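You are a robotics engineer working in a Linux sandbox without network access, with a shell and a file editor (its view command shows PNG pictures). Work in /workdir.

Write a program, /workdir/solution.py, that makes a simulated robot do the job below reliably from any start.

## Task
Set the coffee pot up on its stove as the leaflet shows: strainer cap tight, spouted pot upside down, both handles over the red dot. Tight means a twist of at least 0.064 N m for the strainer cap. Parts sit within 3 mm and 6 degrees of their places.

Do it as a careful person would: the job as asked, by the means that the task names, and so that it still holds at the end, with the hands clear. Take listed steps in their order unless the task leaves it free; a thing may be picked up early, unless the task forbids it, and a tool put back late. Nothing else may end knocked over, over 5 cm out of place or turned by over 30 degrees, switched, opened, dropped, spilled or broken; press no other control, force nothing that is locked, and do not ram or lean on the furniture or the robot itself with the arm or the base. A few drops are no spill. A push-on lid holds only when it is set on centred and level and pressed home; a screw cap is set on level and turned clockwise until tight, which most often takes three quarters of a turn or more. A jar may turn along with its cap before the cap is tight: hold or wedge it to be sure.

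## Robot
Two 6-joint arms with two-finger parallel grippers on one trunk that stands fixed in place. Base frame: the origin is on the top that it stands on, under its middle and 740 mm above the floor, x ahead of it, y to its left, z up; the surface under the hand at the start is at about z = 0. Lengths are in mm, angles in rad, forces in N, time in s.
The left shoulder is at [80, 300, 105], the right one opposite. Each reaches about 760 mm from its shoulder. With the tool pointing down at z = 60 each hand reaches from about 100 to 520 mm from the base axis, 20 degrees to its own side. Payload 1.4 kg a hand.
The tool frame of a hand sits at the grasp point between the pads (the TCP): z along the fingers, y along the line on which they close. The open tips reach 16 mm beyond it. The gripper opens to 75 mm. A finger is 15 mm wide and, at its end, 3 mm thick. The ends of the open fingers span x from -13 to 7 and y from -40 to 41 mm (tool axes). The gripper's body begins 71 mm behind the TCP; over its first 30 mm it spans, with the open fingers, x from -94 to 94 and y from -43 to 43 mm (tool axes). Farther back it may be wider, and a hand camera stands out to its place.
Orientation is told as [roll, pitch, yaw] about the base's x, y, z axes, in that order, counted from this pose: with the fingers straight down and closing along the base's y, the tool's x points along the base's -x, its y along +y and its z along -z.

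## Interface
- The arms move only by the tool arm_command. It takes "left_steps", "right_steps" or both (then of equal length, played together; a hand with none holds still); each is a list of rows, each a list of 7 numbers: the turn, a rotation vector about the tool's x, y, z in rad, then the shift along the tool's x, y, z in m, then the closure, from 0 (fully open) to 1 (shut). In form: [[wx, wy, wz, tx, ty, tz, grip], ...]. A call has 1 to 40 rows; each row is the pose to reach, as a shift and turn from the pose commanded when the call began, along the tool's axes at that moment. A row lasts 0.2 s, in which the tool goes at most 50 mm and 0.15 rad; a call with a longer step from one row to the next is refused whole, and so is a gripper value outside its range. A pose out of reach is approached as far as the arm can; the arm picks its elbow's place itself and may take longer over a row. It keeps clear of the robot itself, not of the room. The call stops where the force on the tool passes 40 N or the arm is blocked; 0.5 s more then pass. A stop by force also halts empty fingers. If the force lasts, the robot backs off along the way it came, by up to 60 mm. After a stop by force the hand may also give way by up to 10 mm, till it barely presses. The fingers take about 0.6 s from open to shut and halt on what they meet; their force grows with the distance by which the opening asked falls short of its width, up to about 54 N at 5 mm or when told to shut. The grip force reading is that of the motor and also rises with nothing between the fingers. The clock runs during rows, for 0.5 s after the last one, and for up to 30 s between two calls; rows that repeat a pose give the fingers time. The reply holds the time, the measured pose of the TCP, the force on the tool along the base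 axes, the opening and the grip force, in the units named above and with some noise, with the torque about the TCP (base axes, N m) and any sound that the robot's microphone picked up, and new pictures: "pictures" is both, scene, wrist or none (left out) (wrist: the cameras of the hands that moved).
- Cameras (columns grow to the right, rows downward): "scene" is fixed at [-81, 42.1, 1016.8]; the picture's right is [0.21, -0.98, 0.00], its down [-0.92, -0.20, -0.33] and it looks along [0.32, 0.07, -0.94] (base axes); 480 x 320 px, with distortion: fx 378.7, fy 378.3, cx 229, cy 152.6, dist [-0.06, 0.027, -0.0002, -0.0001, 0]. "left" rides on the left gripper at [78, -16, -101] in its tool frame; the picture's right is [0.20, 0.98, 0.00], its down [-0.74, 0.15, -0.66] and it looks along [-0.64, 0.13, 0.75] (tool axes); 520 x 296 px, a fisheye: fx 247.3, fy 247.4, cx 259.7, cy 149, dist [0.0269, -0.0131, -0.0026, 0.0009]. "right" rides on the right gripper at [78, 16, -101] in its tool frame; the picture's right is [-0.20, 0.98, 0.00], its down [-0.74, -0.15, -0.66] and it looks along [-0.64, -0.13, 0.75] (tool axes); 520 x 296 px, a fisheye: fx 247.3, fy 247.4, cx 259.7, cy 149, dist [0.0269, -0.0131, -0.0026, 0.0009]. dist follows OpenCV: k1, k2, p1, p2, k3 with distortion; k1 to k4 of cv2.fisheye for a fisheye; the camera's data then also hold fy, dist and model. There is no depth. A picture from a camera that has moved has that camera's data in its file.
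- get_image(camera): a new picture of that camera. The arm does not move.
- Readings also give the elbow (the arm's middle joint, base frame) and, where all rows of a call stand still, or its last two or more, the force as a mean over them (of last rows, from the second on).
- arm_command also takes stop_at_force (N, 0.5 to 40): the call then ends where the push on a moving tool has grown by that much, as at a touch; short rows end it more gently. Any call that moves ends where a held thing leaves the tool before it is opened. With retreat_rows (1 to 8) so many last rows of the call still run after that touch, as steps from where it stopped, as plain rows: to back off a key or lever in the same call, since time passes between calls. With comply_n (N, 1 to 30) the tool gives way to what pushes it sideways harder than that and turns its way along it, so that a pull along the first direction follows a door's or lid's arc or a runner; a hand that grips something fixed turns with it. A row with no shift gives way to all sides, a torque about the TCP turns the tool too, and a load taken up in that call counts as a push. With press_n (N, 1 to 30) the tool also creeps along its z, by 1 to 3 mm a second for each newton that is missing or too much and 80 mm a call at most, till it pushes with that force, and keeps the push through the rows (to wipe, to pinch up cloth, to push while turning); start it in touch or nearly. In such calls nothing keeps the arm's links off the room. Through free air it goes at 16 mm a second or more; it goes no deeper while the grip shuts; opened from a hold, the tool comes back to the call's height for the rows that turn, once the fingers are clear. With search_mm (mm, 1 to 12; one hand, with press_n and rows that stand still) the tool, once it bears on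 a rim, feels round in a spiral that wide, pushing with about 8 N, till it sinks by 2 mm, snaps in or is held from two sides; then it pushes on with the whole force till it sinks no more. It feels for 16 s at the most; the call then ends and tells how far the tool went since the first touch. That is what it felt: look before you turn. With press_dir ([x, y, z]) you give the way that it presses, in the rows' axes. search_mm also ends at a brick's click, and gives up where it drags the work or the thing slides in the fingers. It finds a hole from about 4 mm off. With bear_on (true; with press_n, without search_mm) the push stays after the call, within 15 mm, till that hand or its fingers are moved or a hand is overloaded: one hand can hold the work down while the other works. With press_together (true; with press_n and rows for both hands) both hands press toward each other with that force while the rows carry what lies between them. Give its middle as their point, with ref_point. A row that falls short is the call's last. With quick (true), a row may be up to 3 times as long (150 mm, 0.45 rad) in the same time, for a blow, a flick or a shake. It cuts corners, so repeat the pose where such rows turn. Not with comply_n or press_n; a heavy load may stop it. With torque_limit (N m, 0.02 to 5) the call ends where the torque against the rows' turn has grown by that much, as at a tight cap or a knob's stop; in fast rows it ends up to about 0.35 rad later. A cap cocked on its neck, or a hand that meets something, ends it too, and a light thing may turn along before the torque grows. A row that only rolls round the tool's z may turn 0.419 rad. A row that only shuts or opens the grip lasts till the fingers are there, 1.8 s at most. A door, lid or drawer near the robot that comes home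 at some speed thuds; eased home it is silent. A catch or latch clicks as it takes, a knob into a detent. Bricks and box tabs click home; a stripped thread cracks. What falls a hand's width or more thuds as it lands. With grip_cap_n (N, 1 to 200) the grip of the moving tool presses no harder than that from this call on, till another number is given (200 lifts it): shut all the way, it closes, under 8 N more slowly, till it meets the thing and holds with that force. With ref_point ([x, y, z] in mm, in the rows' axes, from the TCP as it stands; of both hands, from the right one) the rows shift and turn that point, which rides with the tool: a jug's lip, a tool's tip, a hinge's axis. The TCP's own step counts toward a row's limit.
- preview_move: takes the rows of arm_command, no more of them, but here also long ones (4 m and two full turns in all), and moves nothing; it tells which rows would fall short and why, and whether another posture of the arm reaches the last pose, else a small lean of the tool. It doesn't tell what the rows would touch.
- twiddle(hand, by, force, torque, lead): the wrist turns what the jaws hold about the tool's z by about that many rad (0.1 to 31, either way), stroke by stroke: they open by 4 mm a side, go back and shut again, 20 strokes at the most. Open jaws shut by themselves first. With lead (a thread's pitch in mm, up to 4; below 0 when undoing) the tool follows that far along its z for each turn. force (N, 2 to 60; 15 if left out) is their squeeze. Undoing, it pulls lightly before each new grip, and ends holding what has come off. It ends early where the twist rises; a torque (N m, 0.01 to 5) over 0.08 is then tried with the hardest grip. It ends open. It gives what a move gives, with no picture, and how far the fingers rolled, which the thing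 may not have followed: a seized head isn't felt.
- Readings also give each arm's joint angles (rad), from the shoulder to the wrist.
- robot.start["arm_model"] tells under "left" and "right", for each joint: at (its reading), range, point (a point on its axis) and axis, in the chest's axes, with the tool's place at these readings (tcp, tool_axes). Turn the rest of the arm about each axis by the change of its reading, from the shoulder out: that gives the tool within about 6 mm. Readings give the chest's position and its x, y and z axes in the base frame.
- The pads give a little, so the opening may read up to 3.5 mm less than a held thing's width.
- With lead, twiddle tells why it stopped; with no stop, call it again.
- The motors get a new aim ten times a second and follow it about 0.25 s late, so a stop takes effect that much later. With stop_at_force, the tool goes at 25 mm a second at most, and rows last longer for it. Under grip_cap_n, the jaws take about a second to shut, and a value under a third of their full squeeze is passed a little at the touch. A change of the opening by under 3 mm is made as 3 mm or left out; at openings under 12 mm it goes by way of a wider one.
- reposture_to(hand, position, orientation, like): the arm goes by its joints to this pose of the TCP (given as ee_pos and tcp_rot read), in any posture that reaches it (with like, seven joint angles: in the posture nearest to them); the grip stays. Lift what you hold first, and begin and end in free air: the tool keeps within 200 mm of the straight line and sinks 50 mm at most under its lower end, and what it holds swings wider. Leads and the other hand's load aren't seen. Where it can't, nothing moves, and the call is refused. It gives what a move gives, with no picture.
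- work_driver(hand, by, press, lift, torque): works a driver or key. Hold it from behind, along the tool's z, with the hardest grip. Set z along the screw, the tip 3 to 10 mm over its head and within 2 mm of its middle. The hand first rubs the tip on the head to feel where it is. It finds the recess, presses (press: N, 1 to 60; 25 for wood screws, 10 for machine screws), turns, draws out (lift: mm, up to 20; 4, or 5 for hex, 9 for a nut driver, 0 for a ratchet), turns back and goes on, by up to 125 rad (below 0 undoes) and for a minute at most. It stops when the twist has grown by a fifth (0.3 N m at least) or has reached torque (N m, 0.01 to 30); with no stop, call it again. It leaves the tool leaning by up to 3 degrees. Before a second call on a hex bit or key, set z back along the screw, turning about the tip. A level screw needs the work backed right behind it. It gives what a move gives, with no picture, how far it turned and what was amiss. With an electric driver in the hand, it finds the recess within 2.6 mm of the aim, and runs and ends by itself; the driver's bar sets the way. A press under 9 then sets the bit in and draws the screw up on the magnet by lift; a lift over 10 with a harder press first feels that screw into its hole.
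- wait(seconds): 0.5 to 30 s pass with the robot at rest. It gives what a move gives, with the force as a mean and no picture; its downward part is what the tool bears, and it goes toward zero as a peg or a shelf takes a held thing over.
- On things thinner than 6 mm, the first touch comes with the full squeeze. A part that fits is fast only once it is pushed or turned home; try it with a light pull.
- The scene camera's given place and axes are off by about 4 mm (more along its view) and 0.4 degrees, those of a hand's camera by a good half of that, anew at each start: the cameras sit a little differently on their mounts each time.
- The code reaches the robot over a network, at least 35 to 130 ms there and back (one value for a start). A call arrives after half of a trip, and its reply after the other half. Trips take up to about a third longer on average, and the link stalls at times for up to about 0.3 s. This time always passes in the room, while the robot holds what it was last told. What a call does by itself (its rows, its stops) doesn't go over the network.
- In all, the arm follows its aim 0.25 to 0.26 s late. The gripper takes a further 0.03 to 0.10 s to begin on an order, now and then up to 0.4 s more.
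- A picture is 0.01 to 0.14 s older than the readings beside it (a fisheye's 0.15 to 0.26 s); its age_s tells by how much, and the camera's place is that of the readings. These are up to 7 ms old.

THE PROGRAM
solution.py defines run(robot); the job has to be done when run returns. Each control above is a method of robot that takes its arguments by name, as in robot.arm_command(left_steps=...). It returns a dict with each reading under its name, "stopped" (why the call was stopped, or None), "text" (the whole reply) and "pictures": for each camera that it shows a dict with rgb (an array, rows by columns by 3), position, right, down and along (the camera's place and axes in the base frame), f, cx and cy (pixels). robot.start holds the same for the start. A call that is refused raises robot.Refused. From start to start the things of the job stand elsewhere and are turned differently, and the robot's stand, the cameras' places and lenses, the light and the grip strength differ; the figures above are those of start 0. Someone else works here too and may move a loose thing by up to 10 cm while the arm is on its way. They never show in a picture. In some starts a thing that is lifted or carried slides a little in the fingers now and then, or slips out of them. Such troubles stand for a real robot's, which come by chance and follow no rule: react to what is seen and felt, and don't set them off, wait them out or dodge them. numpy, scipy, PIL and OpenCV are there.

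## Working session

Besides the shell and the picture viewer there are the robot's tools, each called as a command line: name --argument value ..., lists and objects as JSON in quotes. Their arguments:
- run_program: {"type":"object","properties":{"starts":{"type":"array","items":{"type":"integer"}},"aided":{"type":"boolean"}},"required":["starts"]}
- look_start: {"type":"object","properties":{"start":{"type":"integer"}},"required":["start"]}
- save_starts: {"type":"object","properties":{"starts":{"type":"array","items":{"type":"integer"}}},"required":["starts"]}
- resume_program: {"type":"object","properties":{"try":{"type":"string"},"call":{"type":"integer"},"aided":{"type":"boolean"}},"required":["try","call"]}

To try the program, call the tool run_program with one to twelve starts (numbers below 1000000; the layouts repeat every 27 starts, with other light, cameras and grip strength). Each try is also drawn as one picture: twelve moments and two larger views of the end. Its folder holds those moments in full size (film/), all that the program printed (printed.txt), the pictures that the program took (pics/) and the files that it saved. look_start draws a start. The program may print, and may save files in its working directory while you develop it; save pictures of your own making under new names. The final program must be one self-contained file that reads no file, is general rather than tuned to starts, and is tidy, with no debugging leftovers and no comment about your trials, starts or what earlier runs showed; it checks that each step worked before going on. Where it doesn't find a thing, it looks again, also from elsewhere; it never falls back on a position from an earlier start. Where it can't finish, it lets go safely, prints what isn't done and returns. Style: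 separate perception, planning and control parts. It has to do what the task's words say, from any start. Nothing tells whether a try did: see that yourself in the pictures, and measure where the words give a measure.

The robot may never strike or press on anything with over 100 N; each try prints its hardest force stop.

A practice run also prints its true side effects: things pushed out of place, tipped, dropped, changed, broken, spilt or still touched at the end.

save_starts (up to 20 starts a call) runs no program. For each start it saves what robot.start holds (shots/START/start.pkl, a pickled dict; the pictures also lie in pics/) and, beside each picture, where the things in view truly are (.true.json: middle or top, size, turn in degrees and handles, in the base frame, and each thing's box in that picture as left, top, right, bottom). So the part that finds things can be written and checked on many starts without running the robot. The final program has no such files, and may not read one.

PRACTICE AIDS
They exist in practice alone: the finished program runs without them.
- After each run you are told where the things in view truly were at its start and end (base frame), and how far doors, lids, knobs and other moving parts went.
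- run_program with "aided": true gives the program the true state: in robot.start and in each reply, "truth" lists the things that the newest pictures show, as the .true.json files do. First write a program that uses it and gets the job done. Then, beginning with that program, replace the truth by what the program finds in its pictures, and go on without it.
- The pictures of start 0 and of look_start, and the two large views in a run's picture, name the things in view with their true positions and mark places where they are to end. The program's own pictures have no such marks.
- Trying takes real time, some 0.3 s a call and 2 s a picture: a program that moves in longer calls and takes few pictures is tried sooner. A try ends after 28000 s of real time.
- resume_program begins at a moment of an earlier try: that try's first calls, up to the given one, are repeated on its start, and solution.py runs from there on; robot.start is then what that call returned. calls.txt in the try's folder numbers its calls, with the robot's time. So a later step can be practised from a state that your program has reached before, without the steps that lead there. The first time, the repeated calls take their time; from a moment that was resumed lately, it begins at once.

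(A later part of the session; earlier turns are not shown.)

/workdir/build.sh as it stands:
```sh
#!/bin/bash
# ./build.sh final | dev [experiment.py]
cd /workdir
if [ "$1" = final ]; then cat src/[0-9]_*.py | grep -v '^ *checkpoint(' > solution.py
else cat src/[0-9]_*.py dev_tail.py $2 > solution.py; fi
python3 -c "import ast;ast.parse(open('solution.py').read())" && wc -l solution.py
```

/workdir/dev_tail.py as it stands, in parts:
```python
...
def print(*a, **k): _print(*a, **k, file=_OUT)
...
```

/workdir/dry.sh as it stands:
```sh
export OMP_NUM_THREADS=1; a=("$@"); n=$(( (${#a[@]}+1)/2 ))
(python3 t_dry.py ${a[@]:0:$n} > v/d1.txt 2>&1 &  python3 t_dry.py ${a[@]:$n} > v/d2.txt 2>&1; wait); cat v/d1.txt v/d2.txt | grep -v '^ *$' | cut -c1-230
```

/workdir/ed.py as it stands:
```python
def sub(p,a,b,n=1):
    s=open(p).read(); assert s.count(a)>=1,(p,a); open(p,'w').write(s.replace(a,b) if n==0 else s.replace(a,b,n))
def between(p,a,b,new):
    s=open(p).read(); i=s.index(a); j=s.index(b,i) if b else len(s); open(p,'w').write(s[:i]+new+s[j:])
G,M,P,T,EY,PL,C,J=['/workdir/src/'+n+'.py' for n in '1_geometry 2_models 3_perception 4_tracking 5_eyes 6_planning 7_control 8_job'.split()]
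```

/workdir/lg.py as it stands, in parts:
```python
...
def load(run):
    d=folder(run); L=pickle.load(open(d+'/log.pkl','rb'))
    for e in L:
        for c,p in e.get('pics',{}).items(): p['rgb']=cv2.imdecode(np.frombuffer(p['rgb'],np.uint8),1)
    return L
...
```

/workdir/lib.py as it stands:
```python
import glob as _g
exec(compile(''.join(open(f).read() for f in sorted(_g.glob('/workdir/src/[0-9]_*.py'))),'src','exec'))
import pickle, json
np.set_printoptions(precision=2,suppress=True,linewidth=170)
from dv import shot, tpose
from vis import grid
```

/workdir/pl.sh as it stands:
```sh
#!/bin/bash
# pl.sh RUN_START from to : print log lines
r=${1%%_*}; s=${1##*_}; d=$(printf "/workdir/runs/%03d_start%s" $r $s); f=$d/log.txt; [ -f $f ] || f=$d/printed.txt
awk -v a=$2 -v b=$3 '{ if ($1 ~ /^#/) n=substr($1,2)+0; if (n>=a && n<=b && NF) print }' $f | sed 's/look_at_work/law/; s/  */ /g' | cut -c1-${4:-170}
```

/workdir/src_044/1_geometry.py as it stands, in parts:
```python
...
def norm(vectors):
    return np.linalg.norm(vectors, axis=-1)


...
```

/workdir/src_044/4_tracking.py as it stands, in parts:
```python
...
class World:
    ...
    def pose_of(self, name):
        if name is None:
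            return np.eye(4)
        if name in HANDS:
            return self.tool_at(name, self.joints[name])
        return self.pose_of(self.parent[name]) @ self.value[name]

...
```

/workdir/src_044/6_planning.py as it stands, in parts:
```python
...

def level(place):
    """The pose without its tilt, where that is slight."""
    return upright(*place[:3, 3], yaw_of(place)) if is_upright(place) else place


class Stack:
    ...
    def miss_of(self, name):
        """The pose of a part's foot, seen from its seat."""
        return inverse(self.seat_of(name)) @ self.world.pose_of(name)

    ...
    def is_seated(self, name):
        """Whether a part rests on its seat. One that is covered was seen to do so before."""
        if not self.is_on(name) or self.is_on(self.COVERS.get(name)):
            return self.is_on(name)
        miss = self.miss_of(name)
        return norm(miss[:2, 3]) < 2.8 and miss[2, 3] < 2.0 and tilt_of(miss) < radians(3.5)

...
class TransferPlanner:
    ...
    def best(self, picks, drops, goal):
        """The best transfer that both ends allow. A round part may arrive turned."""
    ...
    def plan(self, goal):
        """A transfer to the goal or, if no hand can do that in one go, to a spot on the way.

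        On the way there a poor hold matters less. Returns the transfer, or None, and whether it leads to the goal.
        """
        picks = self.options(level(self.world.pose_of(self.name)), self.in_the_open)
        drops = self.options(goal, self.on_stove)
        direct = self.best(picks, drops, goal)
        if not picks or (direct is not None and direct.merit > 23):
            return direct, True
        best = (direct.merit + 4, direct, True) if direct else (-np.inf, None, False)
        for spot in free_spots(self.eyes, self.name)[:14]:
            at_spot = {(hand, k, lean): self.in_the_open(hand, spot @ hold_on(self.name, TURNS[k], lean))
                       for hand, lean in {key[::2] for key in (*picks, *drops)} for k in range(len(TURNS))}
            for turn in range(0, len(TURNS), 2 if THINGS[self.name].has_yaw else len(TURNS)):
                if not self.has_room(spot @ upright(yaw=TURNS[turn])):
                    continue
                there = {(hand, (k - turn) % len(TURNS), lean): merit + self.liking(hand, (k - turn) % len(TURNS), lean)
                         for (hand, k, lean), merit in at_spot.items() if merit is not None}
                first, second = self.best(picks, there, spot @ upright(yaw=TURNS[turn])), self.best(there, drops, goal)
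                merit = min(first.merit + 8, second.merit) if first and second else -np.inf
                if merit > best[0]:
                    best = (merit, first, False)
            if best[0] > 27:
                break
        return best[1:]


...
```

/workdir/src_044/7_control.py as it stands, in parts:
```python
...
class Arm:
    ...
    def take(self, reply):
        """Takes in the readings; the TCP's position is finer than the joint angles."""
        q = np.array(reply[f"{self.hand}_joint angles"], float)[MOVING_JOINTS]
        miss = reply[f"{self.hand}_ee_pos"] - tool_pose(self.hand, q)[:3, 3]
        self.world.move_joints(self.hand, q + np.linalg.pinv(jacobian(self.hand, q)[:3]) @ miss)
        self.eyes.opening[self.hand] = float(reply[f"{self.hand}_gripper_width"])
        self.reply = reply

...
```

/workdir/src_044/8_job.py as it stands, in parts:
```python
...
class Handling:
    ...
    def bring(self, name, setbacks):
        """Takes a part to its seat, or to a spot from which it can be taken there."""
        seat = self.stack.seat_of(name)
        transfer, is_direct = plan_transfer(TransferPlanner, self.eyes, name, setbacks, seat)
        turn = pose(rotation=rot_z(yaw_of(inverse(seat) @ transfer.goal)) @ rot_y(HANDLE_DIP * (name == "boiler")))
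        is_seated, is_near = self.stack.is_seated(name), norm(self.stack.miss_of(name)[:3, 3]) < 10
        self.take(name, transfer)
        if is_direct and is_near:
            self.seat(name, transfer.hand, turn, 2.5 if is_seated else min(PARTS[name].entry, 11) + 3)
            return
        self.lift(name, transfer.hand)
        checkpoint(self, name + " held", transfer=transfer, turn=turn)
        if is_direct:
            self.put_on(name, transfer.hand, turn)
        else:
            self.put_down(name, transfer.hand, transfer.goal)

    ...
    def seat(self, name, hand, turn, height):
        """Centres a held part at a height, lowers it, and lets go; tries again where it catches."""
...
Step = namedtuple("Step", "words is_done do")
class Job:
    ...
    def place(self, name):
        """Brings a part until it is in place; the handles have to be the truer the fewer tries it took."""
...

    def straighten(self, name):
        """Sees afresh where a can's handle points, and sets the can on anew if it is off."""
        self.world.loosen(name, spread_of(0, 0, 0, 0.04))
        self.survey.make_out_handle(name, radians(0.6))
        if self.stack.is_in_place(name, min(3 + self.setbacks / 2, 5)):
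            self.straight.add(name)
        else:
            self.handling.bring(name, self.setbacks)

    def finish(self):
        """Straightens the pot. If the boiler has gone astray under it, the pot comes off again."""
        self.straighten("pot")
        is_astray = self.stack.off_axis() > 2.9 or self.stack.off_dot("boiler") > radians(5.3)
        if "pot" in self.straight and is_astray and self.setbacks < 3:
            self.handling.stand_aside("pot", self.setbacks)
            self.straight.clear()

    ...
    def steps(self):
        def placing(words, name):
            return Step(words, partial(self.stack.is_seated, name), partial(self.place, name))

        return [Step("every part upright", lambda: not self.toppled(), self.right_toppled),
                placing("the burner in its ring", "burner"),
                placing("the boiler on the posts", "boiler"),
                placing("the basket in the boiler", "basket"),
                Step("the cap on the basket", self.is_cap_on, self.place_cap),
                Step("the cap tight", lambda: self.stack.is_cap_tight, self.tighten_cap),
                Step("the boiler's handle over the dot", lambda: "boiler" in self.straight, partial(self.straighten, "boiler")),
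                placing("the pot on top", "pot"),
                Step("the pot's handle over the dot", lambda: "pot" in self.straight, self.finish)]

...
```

```bash
cd /workdir && cat dev_tail.py | head -120; cat t_drops.py | head -30
```

```text
# ---------------------------------------------------------------- development harness
import pickle as _pk, traceback as _tb, copy as _cp, sys as _sys
np.set_printoptions(precision=2, suppress=True, linewidth=200)
import io as _io
_OUT = _io.StringIO(); _print = print
def print(*a, **k): _print(*a, **k, file=_OUT)
_LOG = []; _S = {'n': 0, 'truth': {}}
def _truth(t):
    n = t['name'].split()[-1]; a = np.radians(t['yaw']); o = {'boiler': -30, 'pot': -14.5, 'stove': -21.5}.get(n, 0)
    return n, np.array([t['centre'][0] + o * cos(a), t['centre'][1] + o * sin(a), t['foot_top_z'][0], t['yaw'], t['tilt']])
def _where():
    f = _sys._getframe(2); out = []
    while f:
        if isinstance(f.f_locals.get('self'), (Job, Survey, Handling, Screwing)) and f.f_code.co_name[0] != '_': out.append(f.f_code.co_name)
        f = f.f_back
    return '<'.join(out[:3])
class _Robot:
    def __init__(s, r): s.r = r; s.start = r.start; s.Refused = r.Refused
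    def __getattr__(s, name):
        def call(**k):
            try: o = getattr(s.r, name)(**k)
            except s.Refused as x: print('#%d REFUSED' % _S['n'], name, x); raise
            _S['n'] += 1
            e = {'n': _S['n'], 'call': name, 'args': k, 'where': _where(), 'reply': {a: b for a, b in o.items() if a not in ('pictures', 'arm_model')}}
            if o.get('pictures'):
                e['pics'] = {c: {**p, 'rgb': cv2.imencode('.png', np.asarray(p['rgb']))[1].tobytes()} for c, p in o['pictures'].items()}
            if 'job' in _S: e['cmd'] = {h: a.commanded for h, a in _S['job'].crew.arms.items()}
            _LOG.append(e)
            if o.get('truth'): _S['truth'] = dict(_truth(t) for t in o['truth'] if 'foot_top_z' in t)
            txt = o.get('text', '')
            snd = [l for l in txt.splitlines() if 'sound' in l.lower() or 'heard' in l.lower()]
            if o.get('stopped') or snd: print('#%d' % _S['n'], 'STOP/SOUND', o.get('stopped'), snd, e['where'])
            return o
        return call
_SKIP = ('robot', 'eyes', 'world', 'lag', 'reply', 'crew', 'arms', 'survey', 'handling', 'screwing', 'last_picture', 'stack', 'search')
def _objects(job):
    o = {'job': job, 'world': job.world, 'eyes': job.eyes, 'survey': job.survey, 'handling': job.handling, 'screwing': job.screwing, 'crew': job.crew, 'stack': job.stack}
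    for h, a in job.crew.arms.items(): o[h] = a; o[h + ' lag'] = a.lag
    return o
def checkpoint(_, label, **more):
    more = {k: (tuple(v) if isinstance(v, tuple) else v) for k, v in more.items()}
    print('#%d checkpoint' % _S['n'], label, *(['%s lean %.2f merit %.0f' % (more['transfer'][1], to_polar('left', more['transfer'][2])[4], more['transfer'][0])] if 'transfer' in more else []))
    _LOG.append({'n': _S['n'], 'call': 'checkpoint', 'label': label, 'more': more, 'fixtures': [(f.frame, f.half, f.is_round) for f in _S['job'].eyes.fixtures],
                 'state': _cp.deepcopy({n: {k: v for k, v in o.__dict__.items() if k not in _SKIP and k != 'fixtures'} for n, o in _objects(_S['job']).items()})})
def restore(job, path, n):
    e = [e for e in _pk.load(open(path, 'rb')) if e['call'] == 'checkpoint' and e['n'] == n][-1]; _S['n'] = n
    for name, o in _objects(job).items(): o.__dict__.update(e['state'].get(name, {}))
    for a in job.crew.arms.values(): a.reply = {}
    job.eyes.fixtures = [Solid(*f) for f in e['fixtures']]
    return e
_fit0, _look0, _init0, _follow0, _press0 = Eyes.fit, Crew.look, Job.__init__, Arm.follow, Arm.press_along
def _fit(s, name, *a, **k):
    f = _fit0(s, name, *a, **k)
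    if f: _S.setdefault('fits', []).append('%s %.2f/%d/%.0f' % (name[:3], f.support, len(f.slopes), f.surprise))
    return f
def _look(s, hand, *first):
    _S['fits'] = []; w = s.world
    before = _cp.deepcopy(w.__dict__)
    r = _look0(s, hand, *first)
    _LOG.append({'n': _S['n'], 'call': 'look', 'hand': hand, 'first': first, 'before': before, 'after': _cp.deepcopy({k_: v for k_, v in w.__dict__.items() if k_ != 'covariance'}), 'opening': dict(s.eyes.opening), 'leaflet': s.eyes.leaflet, 'seen': r, 'confirmed': set(s.eyes.confirmed)})
    extra = ''; T = _S['truth']
    for name in first[:1]:
        if name in PARTS and PARTS[name].base in w.things() and w.parent[name] is not None:
            m = _S['job'].stack.miss_of(name)
            if norm(m[:2, 3]) < 25:
                extra = ' MISS %s y%.1f t%.1f' % (m[:3, 3].round(1), np.degrees(yaw_of(m)) * THINGS[name].has_yaw, np.degrees(-m[2, 0] if name == 'boiler' else tilt_of(m))); b = PARTS[name].base
                if name in T and b in T and 'stove' in T:
                    extra += ' true %s y%.0f t%.0f' % ((rot_z(-radians(T['stove'][3])) @ (T[name][:3] - T[b][:3]) - (0, 0, PARTS[name].seat)).round(1), wrap(radians(T[name][3] - T['stove'][3])) * 57.3 * THINGS[name].has_yaw, T[name][4])
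    print('#%d %s %s %s |' % (_S['n'], _where().replace('expect<', '').split('<')[0], hand[0], ','.join(first)), ' '.join(_S['fits']), ('NOT SEEN %s' % (set(first) - r)) if set(first) - r else '', extra)
    return r
def _init(s, robot): _init0(s, robot); _S['job'] = s
def _follow(s, tools, *a, **k):
    q = s.world.joints_at(s.hand, tools[-1]); r = _follow0(s, tools, *a, **k)
    if _VERBOSE: print('#%d   move %s' % (_S['n'], s.hand[0]), 'to', tools[-1][:3, 3].round(0), 'err', (s.tool[:3, 3] - tools[-1][:3, 3]).round(1), 'dq', ((s.joints - q) * 1000).round(0), 'w%.1f' % s.opening)
    return r
def _press(s, tools, push):
    r = _press0(s, tools, push); J = jacobian(s.hand, s.joints); J[:3] /= 1000
    W = np.linalg.solve(J.T, JOINT_STIFFNESS * (s.joints - joints_for(s.hand, s.commanded) - s.lag.expected(0)))
    print('#%d   press twist %.2f lag-twist %.2f F' % (_S['n'], r, W[5]), s.reply[s.hand + '_wrist_force'], 'err', (s.tool[:3, 3] - tools[-1][:3, 3]).round(1))
    return r
Eyes.fit, Crew.look, Job.__init__, Arm.follow, Arm.press_along = _fit, _look, _init, _follow, _press
_tinit = Trouble.__init__
def _trouble(s, *a):
    Exception.__init__(s, *a); print('#%d TROUBLE' % _S['n'], a, '<'.join(f.name for f in _tb.extract_stack()[::-1][1:7]))
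Trouble.__init__ = _trouble
_VERBOSE = False
_run0 = run
def run(robot):
    try: (globals().get('experiment') or _run0)(_Robot(robot))
    except Exception: print(_tb.format_exc())
    finally:
        try:
            T = _S['truth']; T.update(_truth(t) for t in robot.get_image(camera='scene').get('truth') or [] if 'foot_top_z' in t)
            if 'stove' in T: print('FINAL', ' '.join('%s %.1f/%.0f/y%.0f/t%.0f' % (n[:3], norm(T[n][:2] - T['stove'][:2]), T[n][2], wrap(radians(T[n][3] - T['stove'][3])) * 57.3 * THINGS[n].has_yaw, T[n][4]) for n in PARTS if n in T), 'calls', _S['n'])
        except Exception as x: print('nofinal', x)
        print('END', [s.words for s in _S['job'].open_steps()][:1] if 'job' in _S else ''); open('log.txt', 'w').write(_OUT.getvalue())
        _pk.dump(_LOG, open('log.pkl', 'wb'))
        _print('END', [s.words for s in _S['job'].open_steps()][:1] if 'job' in _S else '', _OUT.getvalue().count('TROUBLE'), 'troubles', 'CRASH' * ('Traceback' in _OUT.getvalue()))
import glob,re,os
from collections import Counter
C=Counter(); H=Counter()
for d in sorted(glob.glob('runs/0[2-9][0-9]_start*')):
    f=d+'/log.txt' if os.path.exists(d+'/log.txt') else d+'/printed.txt'
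    if not os.path.exists(f): continue
    src=open(d+'/solution.py').read()
    if 'def experiment' in src: continue
    last=None
    for l in open(f):
        m=re.search(r'(?:grip|lift) [lr] (\w+)',l)
        if m: last=m.group(1)
        m=re.search(r'checkpoint (\w+) held',l)
        if m: H[m.group(1)]+=1
        if 'STOP/SOUND' in l and 'left the tool' in l:
            print(d[5:],l.split()[0],last,'thud' if 'thud' in l else '',l.strip().split()[-1],re.search(r'row (\d+)',l).group(1)); C[last]+=1
        if 'Setback' in l and ('slid' in l or 'no longer in' in l): print(d[5:],l.strip())
print(C,H)
```

```bash
cd /workdir && sed -n 30,75p runs/044_start91/calls.txt | cut -c1-220; ls runs/044_start91
```

```text
30 97.6 s arm_command
31 99.3 s arm_command
32 101.1 s arm_command
33 103.0 s arm_command
34 104.7 s arm_command
35 106.8 s arm_command
36 109.0 s arm_command
37 110.0 s reposture_to
38 110.9 s arm_command
39 112.8 s arm_command
40 116.9 s arm_command
41 117.1 s get_image
42 120.9 s arm_command
43 125.0 s arm_command
44 130.8 s arm_command
45 133.2 s arm_command
46 136.2 s arm_command
47 137.9 s arm_command
48 139.6 s arm_command
49 141.5 s arm_command
50 144.5 s arm_command
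51 146.8 s arm_command
52 147.6 s reposture_to
53 148.5 s arm_command
54 150.4 s arm_command
55 154.2 s arm_command
56 154.4 s get_image
57 158.0 s arm_command
58 162.1 s arm_command
59 166.7 s arm_command
60 169.1 s arm_command
61 172.1 s arm_command
62 173.7 s arm_command
63 175.7 s arm_command
64 178.4 s arm_command
65 179.3 s reposture_to
66 180.2 s arm_command
67 182.8 s arm_command
68 187.0 s arm_command
69 187.1 s get_image
70 190.9 s arm_command
71 195.3 s arm_command
72 198.8 s arm_command
73 201.2 s arm_command
74 203.9 s arm_command
75 205.5 s arm_command
calls.txt
film
film.png
log.pkl
log.txt
pics
printed.txt
solution.py
```

```bash
cd /workdir && cat > t_grip.py <<'EOF'
import pickle,sys,glob,numpy as np
for d in sys.argv[1:]:
  for f in sorted(glob.glob('runs/0'+d.replace('_','_start') + '*/log.pkl')):
    import solution
    sys.modules['__main__'].__dict__.update(solution.__dict__)
    L=pickle.load(open(f,'rb'))
    out=[]
    for e in L:
        if e['call']=='arm_command' and e['where'].startswith(('grip<take','lift')) and (e['where'].startswith('lift') or 'pics' in e):
            h='left' if 'left_steps' in e['args'] else 'right'; r=e['reply']
            T={t['name'].split()[-1]:t for t in (r.get('truth') or [])}
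            out.append('%s%d %s w%.1f f%.0f z%.1f'%(e['where'][0],e['n'],h[0],r[h+'_gripper_width'],r[h+'_gripper_force'],r[h+'_ee_pos'][2]))
    print(f[5:17],' | '.join(out[:8]))
EOF
python3 t_grip.py 44 2>&1 | cut -c1-260
```

```text
(no output)
```

```bash
cd /workdir && python3 t_grip.py 44_ 2>&1 | cut -c1-260
```

```text
(no output)
```

```bash
cd /workdir && sed -i "s#runs/0'+d.replace('_','_start') + '\*/log.pkl'#runs/0'+(d.replace('_','_start') if '_' in d else d+'_start*') + '/log.pkl'#" t_grip.py && python3 t_grip.py 44 2>&1 | cut -c1-260
```

```text
(no output)
```

```bash
cd /workdir && head -5 t_grip.py; ls runs | grep 044 | head -3; python3 -c "
import glob
d='44';print('runs/0'+(d.replace('_','_start') if '_' in d else d+'_start*') + '/log.pkl', glob.glob('runs/044_start*/log.pkl')[:2])"; head -20 t_tw.py
```

```text
import pickle,sys,glob,numpy as np
for d in sys.argv[1:]:
  for f in sorted(glob.glob('runs/0'+(d.replace('_','_start') if '_' in d else d+'_start*') + '/log.pkl')):
    import solution
    sys.modules['__main__'].__dict__.update(solution.__dict__)
044_start81
044_start82
044_start83
runs/044_start*/log.pkl ['runs/044_start83/log.pkl', 'runs/044_start91/log.pkl']
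import glob,re,sys
for d in sorted(glob.glob('runs/%03d_start*'%int(sys.argv[1]))):
    t=open(d+'/log.txt').read().splitlines(); P=[(int(l.split()[0][1:]),float(l.split()[3])) for l in t if ' press twist' in l]
    groups=[[P[0]]] if P else []
    for a,b in zip(P,P[1:]):
        if b[0]-a[0]>2: groups.append([])
        groups[-1].append(b)
    free=sorted(x for g in groups[:-1] for _,x in g[:2])
    print(d[5:],len(groups),'free %.2f'%free[len(free)//2] if free else '', '|',' | '.join(' '.join('%.2f'%x for _,x in g) for g in groups[-2:]))
```

```bash
cd /workdir && sed -i "s/    print(f\[5:17\]/    sys.stdout.write('\\\\n'+f[5:17]+' '+' | '.join(out[:8])) #/" t_grip.py && python3 t_grip.py 44 2>&1 | cut -c1-260
```

```text
044_start81/ g35 l w42.6 f53 z36.1 | l36 l w42.6 f53 z56.7 | g50 r w42.6 f53 z30.2 | l51 r w34.0 f0 z48.9 | g70 r w42.2 f53 z29.5 | l71 r w32.3 f0 z55.1 | g92 r w42.2 f52 z29.9 | l93 r w42.2 f52 z54.8
044_start82/ g33 l w42.5 f58 z29.3 | l34 l w42.5 f59 z52.0 | g53 l w54.8 f55 z47.4 | l54 l w54.8 f55 z69.1 | g68 l w49.0 f58 z70.4 | l69 l w49.0 f59 z96.2 | g88 l w49.2 f58 z45.2 | l89 l w49.2 f59 z70.5
044_start83/ g32 l w42.6 f49 z39.8 | l33 l w42.6 f50 z56.1 | g54 l w54.8 f49 z52.6 | l55 l w54.8 f49 z77.7 | g71 l w49.3 f51 z80.7 | l72 l w49.3 f51 z101.3 | g92 l w49.6 f50 z23.7 | l93 l w49.6 f49 z49.5
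044_start84/ g31 l w42.6 f58 z27.2 | l32 l w42.6 f57 z46.7 | g54 r w54.6 f56 z61.1 | l55 r w54.6 f56 z81.2 | g69 l w54.6 f58 z47.0 | l70 l w54.6 f57 z69.4 | g85 l w43.8 f58 z72.1 | l86 l w43.8 f57 z96.1
044_start85/ g34 l w42.1 f49 z32.3 | l35 l w42.1 f49 z52.5 | g53 l w54.7 f54 z49.1 | l54 l w54.7 f54 z75.2 | g69 r w54.7 f56 z40.3 | l70 r w54.7 f56 z58.7 | g92 r w54.6 f55 z54.2 | l93 r w54.6 f56 z75.5
044_start86/ g31 l w42.5 f52 z28.6 | l32 l w42.5 f52 z46.9 | g51 l w55.1 f53 z46.7 | l52 l w55.1 f53 z70.0 | g68 l w44.0 f56 z74.1 | l69 l w44.0 f56 z96.4 | g88 l w49.1 f56 z19.1 | l89 l w49.1 f56 z44.4
044_start87/ g31 l w42.1 f53 z26.1 | l32 l w42.1 f53 z45.9 | g51 l w54.7 f52 z46.2 | l52 l w54.7 f52 z71.6 | g68 l w49.0 f53 z71.5 | l69 l w49.0 f53 z95.7 | g88 l w49.0 f51 z17.7 | l89 l w49.0 f51 z39.8
044_start88/ g30 r w42.0 f57 z27.2 | l31 r w42.0 f57 z47.8 | g53 l w54.6 f55 z48.8 | l54 l w54.6 f55 z69.3 | g71 r w49.0 f57 z77.4 | l72 r w49.0 f57 z100.3 | g92 l w49.3 f56 z20.8 | l93 l w49.3 f57 z46.8
044_start89/ g37 l w42.5 f52 z29.6 | l38 l w42.5 f53 z53.4 | g62 r w55.1 f52 z50.4 | l63 r w55.1 f52 z72.2 | g78 l w43.9 f54 z74.7 | l79 l w43.9 f54 z98.5 | g100 r w49.3 f53 z26.7 | l101 r w49.3 f52 z50.2
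044_start90/ g31 r w42.3 f58 z25.9 | l32 r w42.3 f58 z47.5 | g55 r w55.1 f59 z52.2 | l56 r w55.1 f58 z71.9 | g72 r w48.8 f60 z74.0 | l73 r w48.8 f60 z95.6 | g95 l w49.1 f60 z17.9 | l96 l w49.1 f60 z40.2
044_start91/ g35 r w42.4 f54 z29.6 | l36 r w32.8 f0 z49.1 | g49 r w42.2 f56 z30.1 | l50 r w42.2 f56 z52.3 | g63 r w42.4 f54 z31.0 | l64 r w33.8 f0 z52.1 | g76 r w42.8 f54 z31.5 | l77 r w42.8 f55 z52.2
044_start92/ g33 l w42.0 f56 z38.4 | l34 l w42.0 f56 z59.1 | g54 l w54.8 f55 z53.7 | l55 l w54.8 f55 z77.8 | g69 l w43.8 f58 z79.8 | l70 l w43.8 f59 z102.9 | g90 l w49.3 f55 z24.5 | l91 l w49.3 f55 z47.9
```

```bash
cd /workdir && grep -h FINAL runs/039_*/log.txt runs/04[024]_*/log.txt | python3 -c "
import sys,re,numpy as np
D={}
for l in sys.stdin:
    P=re.findall(r'(\w+) ([\d.]+)/(-?\d+)/y(-?\d+)/t(\d+)',l)
    if max(float(p[1]) for p in P)>8: continue
    for n,a,z,y,t in P: D.setdefault(n,[]).append((float(a),abs(float(y)),float(t)))
for n,v in D.items():
    v=np.array(v); print(n,len(v),'lat',np.sort(v[:,0])[[len(v)//2,-5,-4,-3,-2,-1]],'yaw',np.sort(v[:,1])[-4:],'tilt',np.sort(v[:,2])[-3:])
"; python3 lg.py 44_84 244,251,254,257 1 2>&1 | tail -2
```

```text
bur 45 lat [0.8 1.3 1.4 1.5 1.6 1.6] yaw [0. 0. 0. 0.] tilt [0. 0. 0.]
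boi 45 lat [1.1 1.8 1.9 2.1 2.2 2.2] yaw [2. 3. 3. 3.] tilt [0. 0. 0.]
bas 45 lat [1.4 2.4 2.4 2.5 2.5 2.7] yaw [0. 0. 0. 0.] tilt [0. 0. 0.]
cap 45 lat [1.4 2.4 2.4 2.5 2.5 2.7] yaw [0. 0. 0. 0.] tilt [0. 0. 0.]
pot 45 lat [1.3 2.2 2.3 2.4 2.5 2.7] yaw [  1.   1.   2. 168.] tilt [0. 0. 0.]
254 
257 
```

View /workdir/v/a.png

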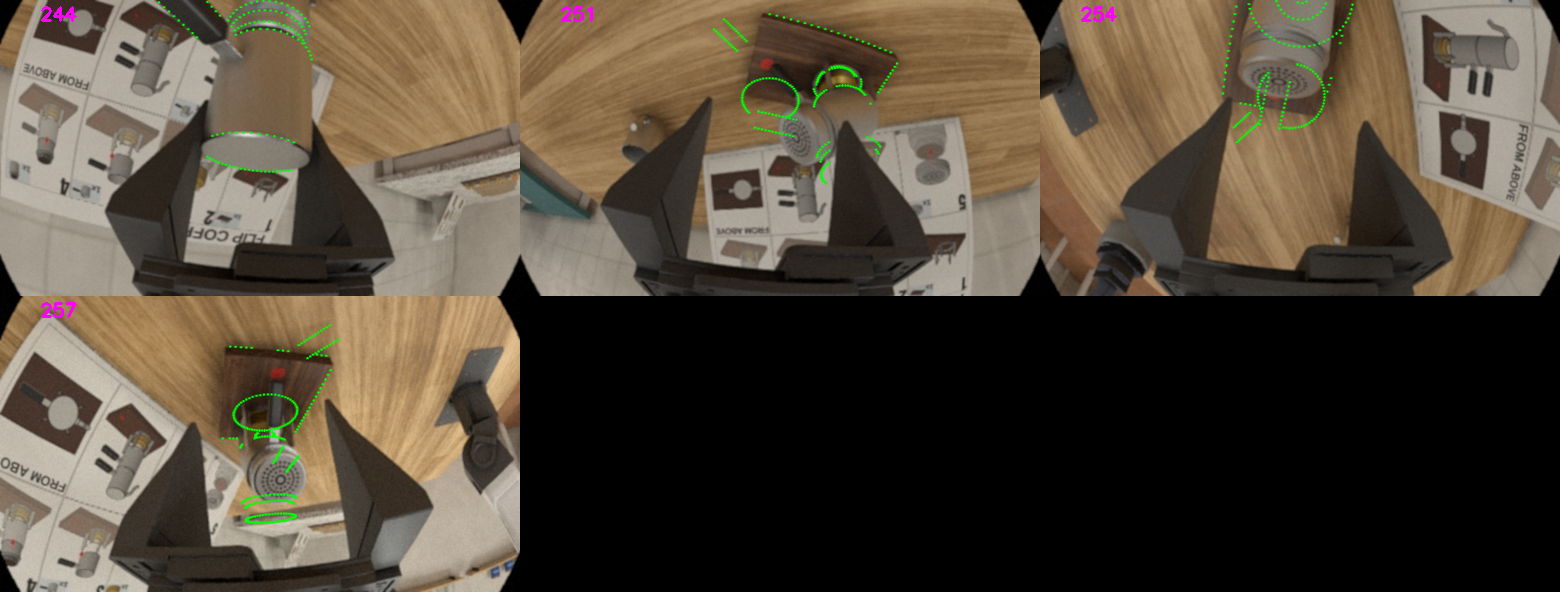

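```bash
cd /workdir && for d in runs/039_* runs/04[024]_*; do python3 - <<EOF
import re
L=open("$d/log.txt").read().splitlines()
cur=None;out=[];prev=''
for l in L:
    m=re.match(r"#(\d+) checkpoint (the .*)",l)
    if m: cur=m.group(2)
    if 'MISS' in l and ' grip ' not in l and 'watch' not in l: prev=l[l.index('MISS'):]
    m=re.match(r"#(\d+) grip (\w) (\w+)",l)
    if m and 'handle' in cur: out.append(m.group(1)+' '+m.group(3)+' '+prev)
if out: print("$d"[5:],out)
EOF
done
```

```text
039_start40 ['240 boiler MISS [0.1 1.  0.1] y-6.4 t-0.1 true [-0.5  1.6  0. ] y-7 t0']
039_start48 ['252 boiler MISS [0.1 1.6 0. ] y-3.8 t0.1 true [-0.4  1.6  0. ] y-3 t0']
039_start49 ['254 boiler MISS [0.2 0.8 0.4] y-7.4 t0.0 true [0.4 1.  0. ] y-7 t0']
039_start51 ['264 boiler MISS [ 1.4 -0.2  0.1] y-7.4 t-0.1 true [ 0.  -0.3  0. ] y-7 t0']
039_start52 ['219 boiler MISS [-1.8  0.3 -0. ] y-2.0 t-0.2 true [-1.6 -0.8  0. ] y-1 t0']
039_start53 ['234 boiler MISS [-0.6  0.1  0.1] y-5.0 t-0.1 true [0.3 0.  0. ] y-5 t0']
039_start54 ['223 pot MISS [ 0.2 -0.6  0.1] y-11.1 t0.2 true [ 0.7 -0.3  0. ] y-11 t0']
039_start56 ['244 boiler MISS [ 0.   2.  -0.1] y-16.3 t-0.2 true [0.1 1.  0. ] y-16 t0']
039_start57 ['288 pot MISS [-0.4  0.   0.1] y3.4 t0.1 true [ 0.3 -0.8  0. ] y4 t0']
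040_start60 ['211 boiler MISS [ 1.3  1.  -0. ] y1.0 t-0.1 true [ 0.5 -0.   0. ] y-5 t0']
040_start63 ['216 boiler MISS [-0.3 -0.7 -0.1] y-4.6 t-0.1 true [-1.1 -1.3  0. ] y-4 t0']
040_start64 ['201 boiler MISS [-0.2  1.3  0.1] y-7.0 t-0.1 true [0.1 1.8 0. ] y-7 t0']
040_start65 ['193 boiler MISS [ 0.5 -1.9  0.1] y-4.2 t0.0 true [-0.4 -0.7  0. ] y-5 t0']
040_start66 ['198 boiler MISS [ 1.3 -0.6  0. ] y-4.8 t0.0 true [ 1.  -0.6  0. ] y-5 t0']
040_start68 ['219 boiler MISS [-1.7  0.2  0. ] y-4.8 t-0.1 true [-1.5  0.2  0. ] y-4 t0']
042_start70 ['215 boiler MISS [ 1.   0.9 -0. ] y-3.1 t-0.0 true [-0.4  0.9  0. ] y-3 t0']
042_start71 ['277 boiler MISS [-0.  -1.5  0. ] y-5.0 t-0.0 true [ 0.4 -0.9  0. ] y-5 t0']
042_start73 ['202 boiler MISS [ 1.3 -0.2  0. ] y-5.4 t-0.0 true [ 1.  -0.4  0. ] y-5 t0']
042_start74 ['203 boiler MISS [-0.  -1.6  0.1] y-3.1 t0.1 true [ 0.1 -1.4  0. ] y-3 t0']
042_start76 ['194 boiler MISS [-0.7  1.   0.2] y-4.1 t0.0 true [-0.4  1.5  0. ] y-4 t0']
042_start77 ['206 boiler MISS [-0.3  0.6  0. ] y-3.6 t-0.1 true [-0.5  0.7  0. ] y-4 t0']
042_start78 ['215 boiler MISS [0.6 0.6 0. ] y-5.4 t-0.2 true [-0.3  0.1  0. ] y-6 t0']
042_start79 ['239 boiler MISS [-1.9  0.6  0. ] y-1.9 t-0.0 true [-1.6 -0.8  0. ] y-1 t0', '255 boiler MISS [-1.1 -0.  -1.5] y-0.5 t-1.8 true [-0.5 -1.5  0. ] y2 t0']
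042_start80 ['237 boiler MISS [-0.7  0.2  0.1] y-4.9 t0.0 true [0.3 0.  0. ] y-5 t0']
044_start82 ['261 boiler MISS [ 1.3 -0.2 -0. ] y-5.8 t0.1 true [ 1.3 -0.2  0. ] y-6 t0']
044_start83 ['204 boiler MISS [0.5 1.3 0.1] y-10.4 t-0.1 true [0.2 0.6 0. ] y-10 t0']
044_start84 ['243 pot MISS [-0.3  0.2  0. ] y3.1 t0.1 true [1.1 0.2 0. ] y2 t0']
044_start87 ['198 boiler MISS [ 0.4  1.5 -0. ] y-4.2 t-0.1 true [-0.4  1.5  0. ] y-4 t0']
044_start89 ['212 boiler MISS [-1.6  0.1  0.1] y1.1 t-0.1 true [-1.4  0.2  0. ] y-4 t0']
044_start92 ['195 boiler MISS [ 1.5 -0.7  0.1] y-3.6 t0.1 true [ 1.2 -0.1  0. ] y-4 t0']
```

```bash
cd /workdir && ./pl.sh 44_89 204 222 200 | grep -v press; ./pl.sh 40_60 203 214 200 | grep -v press; ./pl.sh 39_54 205 228 170 | grep -v press
```

```text
#205 look r cap | cap 0.97/64/1 sto 0.97/36/2 bas 0.94/19/1 pot 0.86/58/2 MISS [-0. 0. -0.1] y-0.0 t0.4 true [ 0. 0. -6.2] y-0 t0
#205 checkpoint the boiler's handle over the dot
#206 sightings r boiler | sto 0.89/105/1 bas 1.00/20/0 cap 0.98/64/1 NOT SEEN {'boiler'} MISS [-1.6 0.1 0.1] y1.1 t-0.1 true [-1.4 0.2 0. ] y-4 t0
#207 watch r boiler | sto 0.90/48/0 bas 1.00/20/1 cap 0.96/64/0 NOT SEEN {'boiler'} MISS [-1.3 -0. 0.1] y-3.8 t-0.1 true [-1.4 0.2 0. ] y-4 t0
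#208 watch r boiler | sto 0.96/47/1 bas 1.00/19/0 cap 0.96/64/2 NOT SEEN {'boiler'} MISS [-1.3 -0. 0.1] y-3.8 t-0.1 true [-1.4 0.2 0. ] y-4 t0
#209 watch r boiler | sto 0.93/45/0 bas 0.94/18/0 cap 0.93/57/5 pot 1.00/64/0 NOT SEEN {'boiler'} MISS [-1.2 0. 0.1] y-3.8 t-0.1 true [-1.4 0.2 0. ] y-4 t0
#210 watch r boiler | sto 0.93/45/4 bas 0.88/17/0 cap 0.86/53/4 pot 0.97/59/1 NOT SEEN {'boiler'} MISS [-1.1 -0. 0.1] y-3.7 t-0.1 true [-1.4 0.2 0. ] y-4 t0
#212 grip r boiler | sto 0.93/46/1 cap 1.00/35/1 pot 1.00/58/0 NOT SEEN {'boiler'} MISS [-1.1 0.4 0.3] y-3.2 t-0.1 true [-1.4 1.2 0. ] y-4 t1
#213 law r boiler,stove | sto 0.93/45/0 cap 0.97/36/0 pot 1.00/48/1 NOT SEEN {'boiler'} MISS [-1.3 -0. 1.2] y-0.1 t2.2 true [-0.5 0.1 -3. ] y0 t2
#214 law r boiler,stove | sto 0.91/44/0 cap 0.97/36/0 pot 1.00/48/0 NOT SEEN {'boiler'} MISS [-0.8 -0.1 1.2] y-0.0 t2.1 true [ 0.5 0.2 -3. ] y0 t2
#215 law r boiler,stove | sto 0.93/44/2 cap 0.94/36/0 pot 1.00/47/1 NOT SEEN {'boiler'} MISS [-1.2 -0.4 1.2] y0.0 t2.2 true [-0.5 -0.3 -2. ] y-1 t3
#216 law r boiler,stove | sto 0.91/44/1 cap 1.00/36/0 pot 0.98/48/0 NOT SEEN {'boiler'} MISS [-1. -0.4 1.8] y-0.1 t2.2 true [-0.5 -0.3 -2. ] y-1 t3
#217 law r boiler,stove | sto 0.93/45/1 cap 0.97/36/0 pot 1.00/49/1 NOT SEEN {'boiler'} MISS [-0.1 0.1 1.6] y-0.0 t2.1 true [ 0.5 0.2 -2. ] y0 t3
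#218 law r boiler,stove | sto 0.91/47/0 cap 1.00/36/0 pot 1.00/49/0 NOT SEEN {'boiler'} MISS [ 1. -0.3 0.4] y-0.0 t1.8 true [ 1.5 0.2 -3. ] y0 t2
#221 leave_on_stove r boiler | boi 1.00/12/1 sto 0.93/29/1 bas 1.00/18/3 cap 0.93/64/0 pot 0.89/87/2 MISS [-0.3 0.4 -0. ] y-0.8 t-0.1 true [-0.5 0.1 0. ] y0 t0
#221 checkpoint the boiler's handle over the dot
#222 sightings r boiler | boi 1.00/12/1 sto 0.90/105/1 bas 0.95/20/1 cap 1.00/64/2 MISS [-0.5 0.4 0.1] y-0.4 t-0.1 true [-0.5 0.1 0. ] y0 t0
#222 checkpoint the pot on top
#204 look l cap | cap 1.00/64/0 sto 0.87/23/0 bas 0.89/19/0 pot 1.00/44/0 MISS [ 0.1 -0. -0.3] y-0.0 t0.3 true [ 0. 0. -6.2] y-0 t0
#204 checkpoint the boiler's handle over the dot
#206 sightings r boiler | sto 0.97/62/1 bas 0.85/20/0 cap 0.98/64/1 pot 1.00/30/0 NOT SEEN {'boiler'} MISS [ 1.3 1. -0. ] y1.0 t-0.1 true [ 0.5 -0. 0. ] y-5 t0
#207 watch r boiler | sto 0.96/52/0 bas 0.95/19/2 cap 0.98/64/2 pot 1.00/28/0 NOT SEEN {'boiler'} MISS [ 1.6 0.6 -0. ] y-5.5 t-0.0 true [ 0.5 -0. 0. ] y-5 t0
#208 watch r boiler | sto 0.98/52/0 bas 0.95/19/1 cap 1.00/64/1 pot 1.00/22/0 NOT SEEN {'boiler'} MISS [ 1.6 0.6 -0. ] y-5.6 t-0.1 true [ 0.5 -0. 0. ] y-5 t0
#209 watch r boiler | sto 0.92/52/0 bas 0.94/17/0 cap 0.70/56/3 NOT SEEN {'boiler'} MISS [ 1.7 0.6 -0. ] y-5.6 t-0.1 true [ 0.5 -0. 0. ] y-5 t0
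#211 grip r boiler | sto 0.79/52/5 cap 0.86/37/1 NOT SEEN {'boiler'} MISS [ 0.3 0.8 -0. ] y-5.4 t-0.1 true [ 0.5 -0. 0. ] y-5 t0
#212 law r boiler,stove | sto 0.92/52/0 cap 0.83/37/0 NOT SEEN {'boiler'} MISS [-0.1 -0.1 0.8] y-0.0 t2.0 true [ 0.5 -0.6 -3. ] y0 t2
#213 law r boiler,stove | sto 0.94/52/0 cap 0.79/37/0 NOT SEEN {'boiler'} MISS [ 0. -0.1 0.7] y0.2 t1.5 true [ 0.5 -0.6 -2. ] y0 t2
#205 law l pot | pot 0.82/39/0 sto 1.00/14/1 bas 0.90/12/0 MISS [ 0.8 0.6 21.3] y0.1 t0.3 true [ 1.2 0.5 20. ] y-11 t0
#206 law l pot | pot 0.82/39/0 sto 1.00/14/0 bas 0.90/12/0 MISS [ 0.9 0. 21.2] y-0.1 t0.1 true [-0.1 0.2 19. ] y-11 t0
#207 law l pot | pot 0.82/39/0 sto 1.00/14/0 bas 0.90/12/0 MISS [ 0.3 1.1 20.7] y-0.3 t0.2 true [-0.4 1.6 19. ] y-11 t0
#208 law l pot | pot 0.89/39/0 sto 1.00/15/1 bas 0.90/12/0 MISS [ 0.8 -0.7 21. ] y-0.2 t0.1 true [-0.1 0.2 19. ] y-11 t0
#209 law l pot | pot 0.93/39/0 sto 1.00/15/0 bas 1.00/13/0 MISS [ 0.4 0.4 13.9] y0.1 t0.2 true [ 0.4 1. 12. ] y-11 t0
#210 law l pot | pot 0.83/39/0 sto 1.00/17/0 bas 0.90/12/0 MISS [ 0.4 -0.4 6.9] y0.1 t0.3 true [ 0.7 -0.3 5. ] y-11 t0
#211 law l pot | pot 0.79/39/0 pot 0.96/37/3 sto 1.00/19/0 MISS [ 0.8 -0.9 1. ] y-0.1 t0.1 true [ 0.7 -0.3 0. ] y-11 t0
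#214 leave_on_stove l pot | pot 1.00/64/1 sto 1.00/11/0 MISS [-0.1 -0.2 0.2] y-0.1 t0.0 true [ 0.7 -0.3 0. ] y-11 t0
#215 checkpoint the pot's handle over the dot
#216 straighten l pot | pot 0.91/88/18 sto 1.00/26/1 boi 1.00/24/3 MISS [ 0.3 -0.6 0.1] y-10.7 t0.1 true [ 0.7 -0.3 0. ] y-11 t0
#218 check r pot | pot 1.00/65/1 MISS [ 0.3 -0.6 0.1] y-10.8 t0.1 true [ 0.7 -0.3 0. ] y-11 t0
#219 check r pot | pot 1.00/69/2 MISS [ 0.3 -0.6 0.1] y-11.0 t0.2 true [ 0.7 -0.3 0. ] y-11 t0
#220 check r pot | pot 1.00/68/3 MISS [ 0.3 -0.6 0.1] y-11.1 t0.2 true [ 0.7 -0.3 0. ] y-11 t0
#221 home_in r pot | pot 1.00/67/0 MISS [ 0.2 -0.6 0.1] y-11.1 t0.2 true [ 0.7 -0.3 0. ] y-11 t0
#223 grip r pot | pot 0.94/44/1 MISS [ 0.3 -0.6 -0. ] y-10.8 t0.4 true [ 0.2 -0.9 0. ] y-12 t0
#224 law r pot | pot 1.00/44/0 bas 0.83/12/2 cap 0.00/13/0 MISS [-2.3 -1.9 0.9] y-0.2 t0.2 true [-0.9 0.5 0. ] y-1 t1
#225 law r pot | pot 1.00/44/0 bas 0.50/14/0 cap 0.00/13/0 MISS [-2.9 -1.3 0.8] y-0.1 t0.3 true [-0.9 0.5 0. ] y-1 t1
#226 law r pot | pot 1.00/44/0 bas 0.38/13/0 cap 0.00/14/0 MISS [-3. -0.6 0.8] y-0.2 t0.2 true [-0.9 0.5 0. ] y-1 t1
#227 law r pot | pot 1.00/44/0 bas 0.36/14/0 MISS [-2.6 -1.1 0.8] y-0.1 t0.2 true [-0.9 0.5 0. ] y-1 t1
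#228 law r pot | pot 1.00/44/0 bas 0.00/14/1 MISS [-1.8 -0.5 1.4] y-0.2 t0.2 true [-0.1 -0.1 0. ] y-1 t1
```

```bash
cd /workdir
python3 - <<'EOF'
from ed import *
sub(PL,'''        direct = self.best(picks, drops, goal)
        if not picks or (direct is not None and direct.merit > 23):
            return direct, True
''','''        direct = self.best(picks, drops, goal)
        if not picks or (direct is not None and (direct.merit > 23 or is_near(self.world.pose_of(self.name), goal))):
            return direct, True
''')
sub(PL,'''def level(place):''','''def is_near(place, seat):
    return norm(place[:3, 3] - seat[:3, 3]) < 10


def level(place):''')
sub(J,'''        is_seated, is_near = self.stack.is_seated(name), norm(self.stack.miss_of(name)[:3, 3]) < 10
        self.take(name, transfer)
        if is_direct and is_near:
''','''        is_seated, is_there = self.stack.is_seated(name), is_near(self.world.pose_of(name), seat)
        self.take(name, transfer)
        if is_direct and is_there:
''')
sub(J,'''    def straighten(self, name):
        """Sees afresh where a can's handle points, and sets the can on anew if it is off."""''','''    def straighten(self, name, degrees):
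        """Sees afresh where a can's handle points, and sets the can on anew if it is off by more than an angle."""''')
sub(J,"min(3 + self.setbacks / 2, 5)","min(degrees + self.setbacks / 2, 5)")
sub(J,'self.straighten("pot")','self.straighten("pot", 4)')
sub(J,'''                Step("the boiler's handle over the dot", lambda: "boiler" in self.straight, partial(self.straighten, "boiler")),''','''                Step("the boiler's handle over the dot", lambda: "boiler" in self.straight,
                     partial(self.straighten, "boiler", 3)),''')
EOF
grep -n "is_near" src/*.py; ./build.sh dev && ./dry.sh 0 4 2>&1 | tail -5
```

```text
src/4_tracking.py:144:    is_near = np.abs(misses - biases.clip(-0.4, 0.4)) < 0.7
src/4_tracking.py:146:    is_met = is_shown & is_near
src/4_tracking.py:150:    return Fit(fitted, information, pull, is_near.sum(), support, surprise, slopes[is_shown], has_handle)
src/5_eyes.py:89:        is_near = (np.abs(TABLE_SPOTS - (270, 0, 0)) <= (210, 460, 0)).all(1)
src/5_eyes.py:90:        self.table_points += list(TABLE_SPOTS[is_bare & is_near, :2])
src/6_planning.py:250:        is_near_table = np.minimum(self.blurred(self.is_table) / 0.1 + 1e-4, 1)
src/6_planning.py:252:        chances = self.chances * is_free * is_near_table * liking
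src/6_planning.py:302:def is_near(place, seat):
src/6_planning.py:462:        if not picks or (direct is not None and (direct.merit > 23 or is_near(self.world.pose_of(self.name), goal))):
src/8_job.py:159:        is_seated, is_there = self.stack.is_seated(name), is_near(self.world.pose_of(name), seat)
2899 solution.py
    route left m12 [ -0.89 437.32  71.14   1.89  -0.3 ] c15 (solid 18/25 at [ 60. 300.  55.] ball 2: 39) -> [ -1.04 293.49 209.14  -2.15  -0.3 ] c17 (solid 18/25 at [ 60. 300.  55.] ball 2: 51)
 {1.0s} 
    route left m25 [ -1.04 293.49 209.    -2.15  -0.3 ] c17 (solid 13/28 at [211.  47. 149.] ball 28: 17) -> [ -0.88 218.9  217.84  -0.55   0.6 ] c42 (solid 21/28 at [ 60. 300.  55.] ball 2: 42)
 {0.7s}
 4 st(122,-119) 18s  bur:l0.38/34 boi:l0.25/31 bas:l0.38/28 cap:l0.38/30 [screw r l0.25 13] pot:r0.38/22
```

```bash
cd /workdir && grep -n "is_close" src/*.py; sed -i 's/def is_near(place, seat)/def is_close(place, seat)/; s/or is_near(self.world/or is_close(self.world/' src/6_planning.py && sed -i 's/is_near(self.world.pose_of(name), seat)/is_close(self.world.pose_of(name), seat)/' src/8_job.py && grep -n "is_close" src/*.py && ./build.sh dev && python3 -c "import solution" && rm -rf src_045 && cp -r src src_045
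```

```text
src/6_planning.py:302:def is_close(place, seat):
src/6_planning.py:462:        if not picks or (direct is not None and (direct.merit > 23 or is_close(self.world.pose_of(self.name), goal))):
src/8_job.py:159:        is_seated, is_there = self.stack.is_seated(name), is_close(self.world.pose_of(name), seat)
2899 solution.py
```

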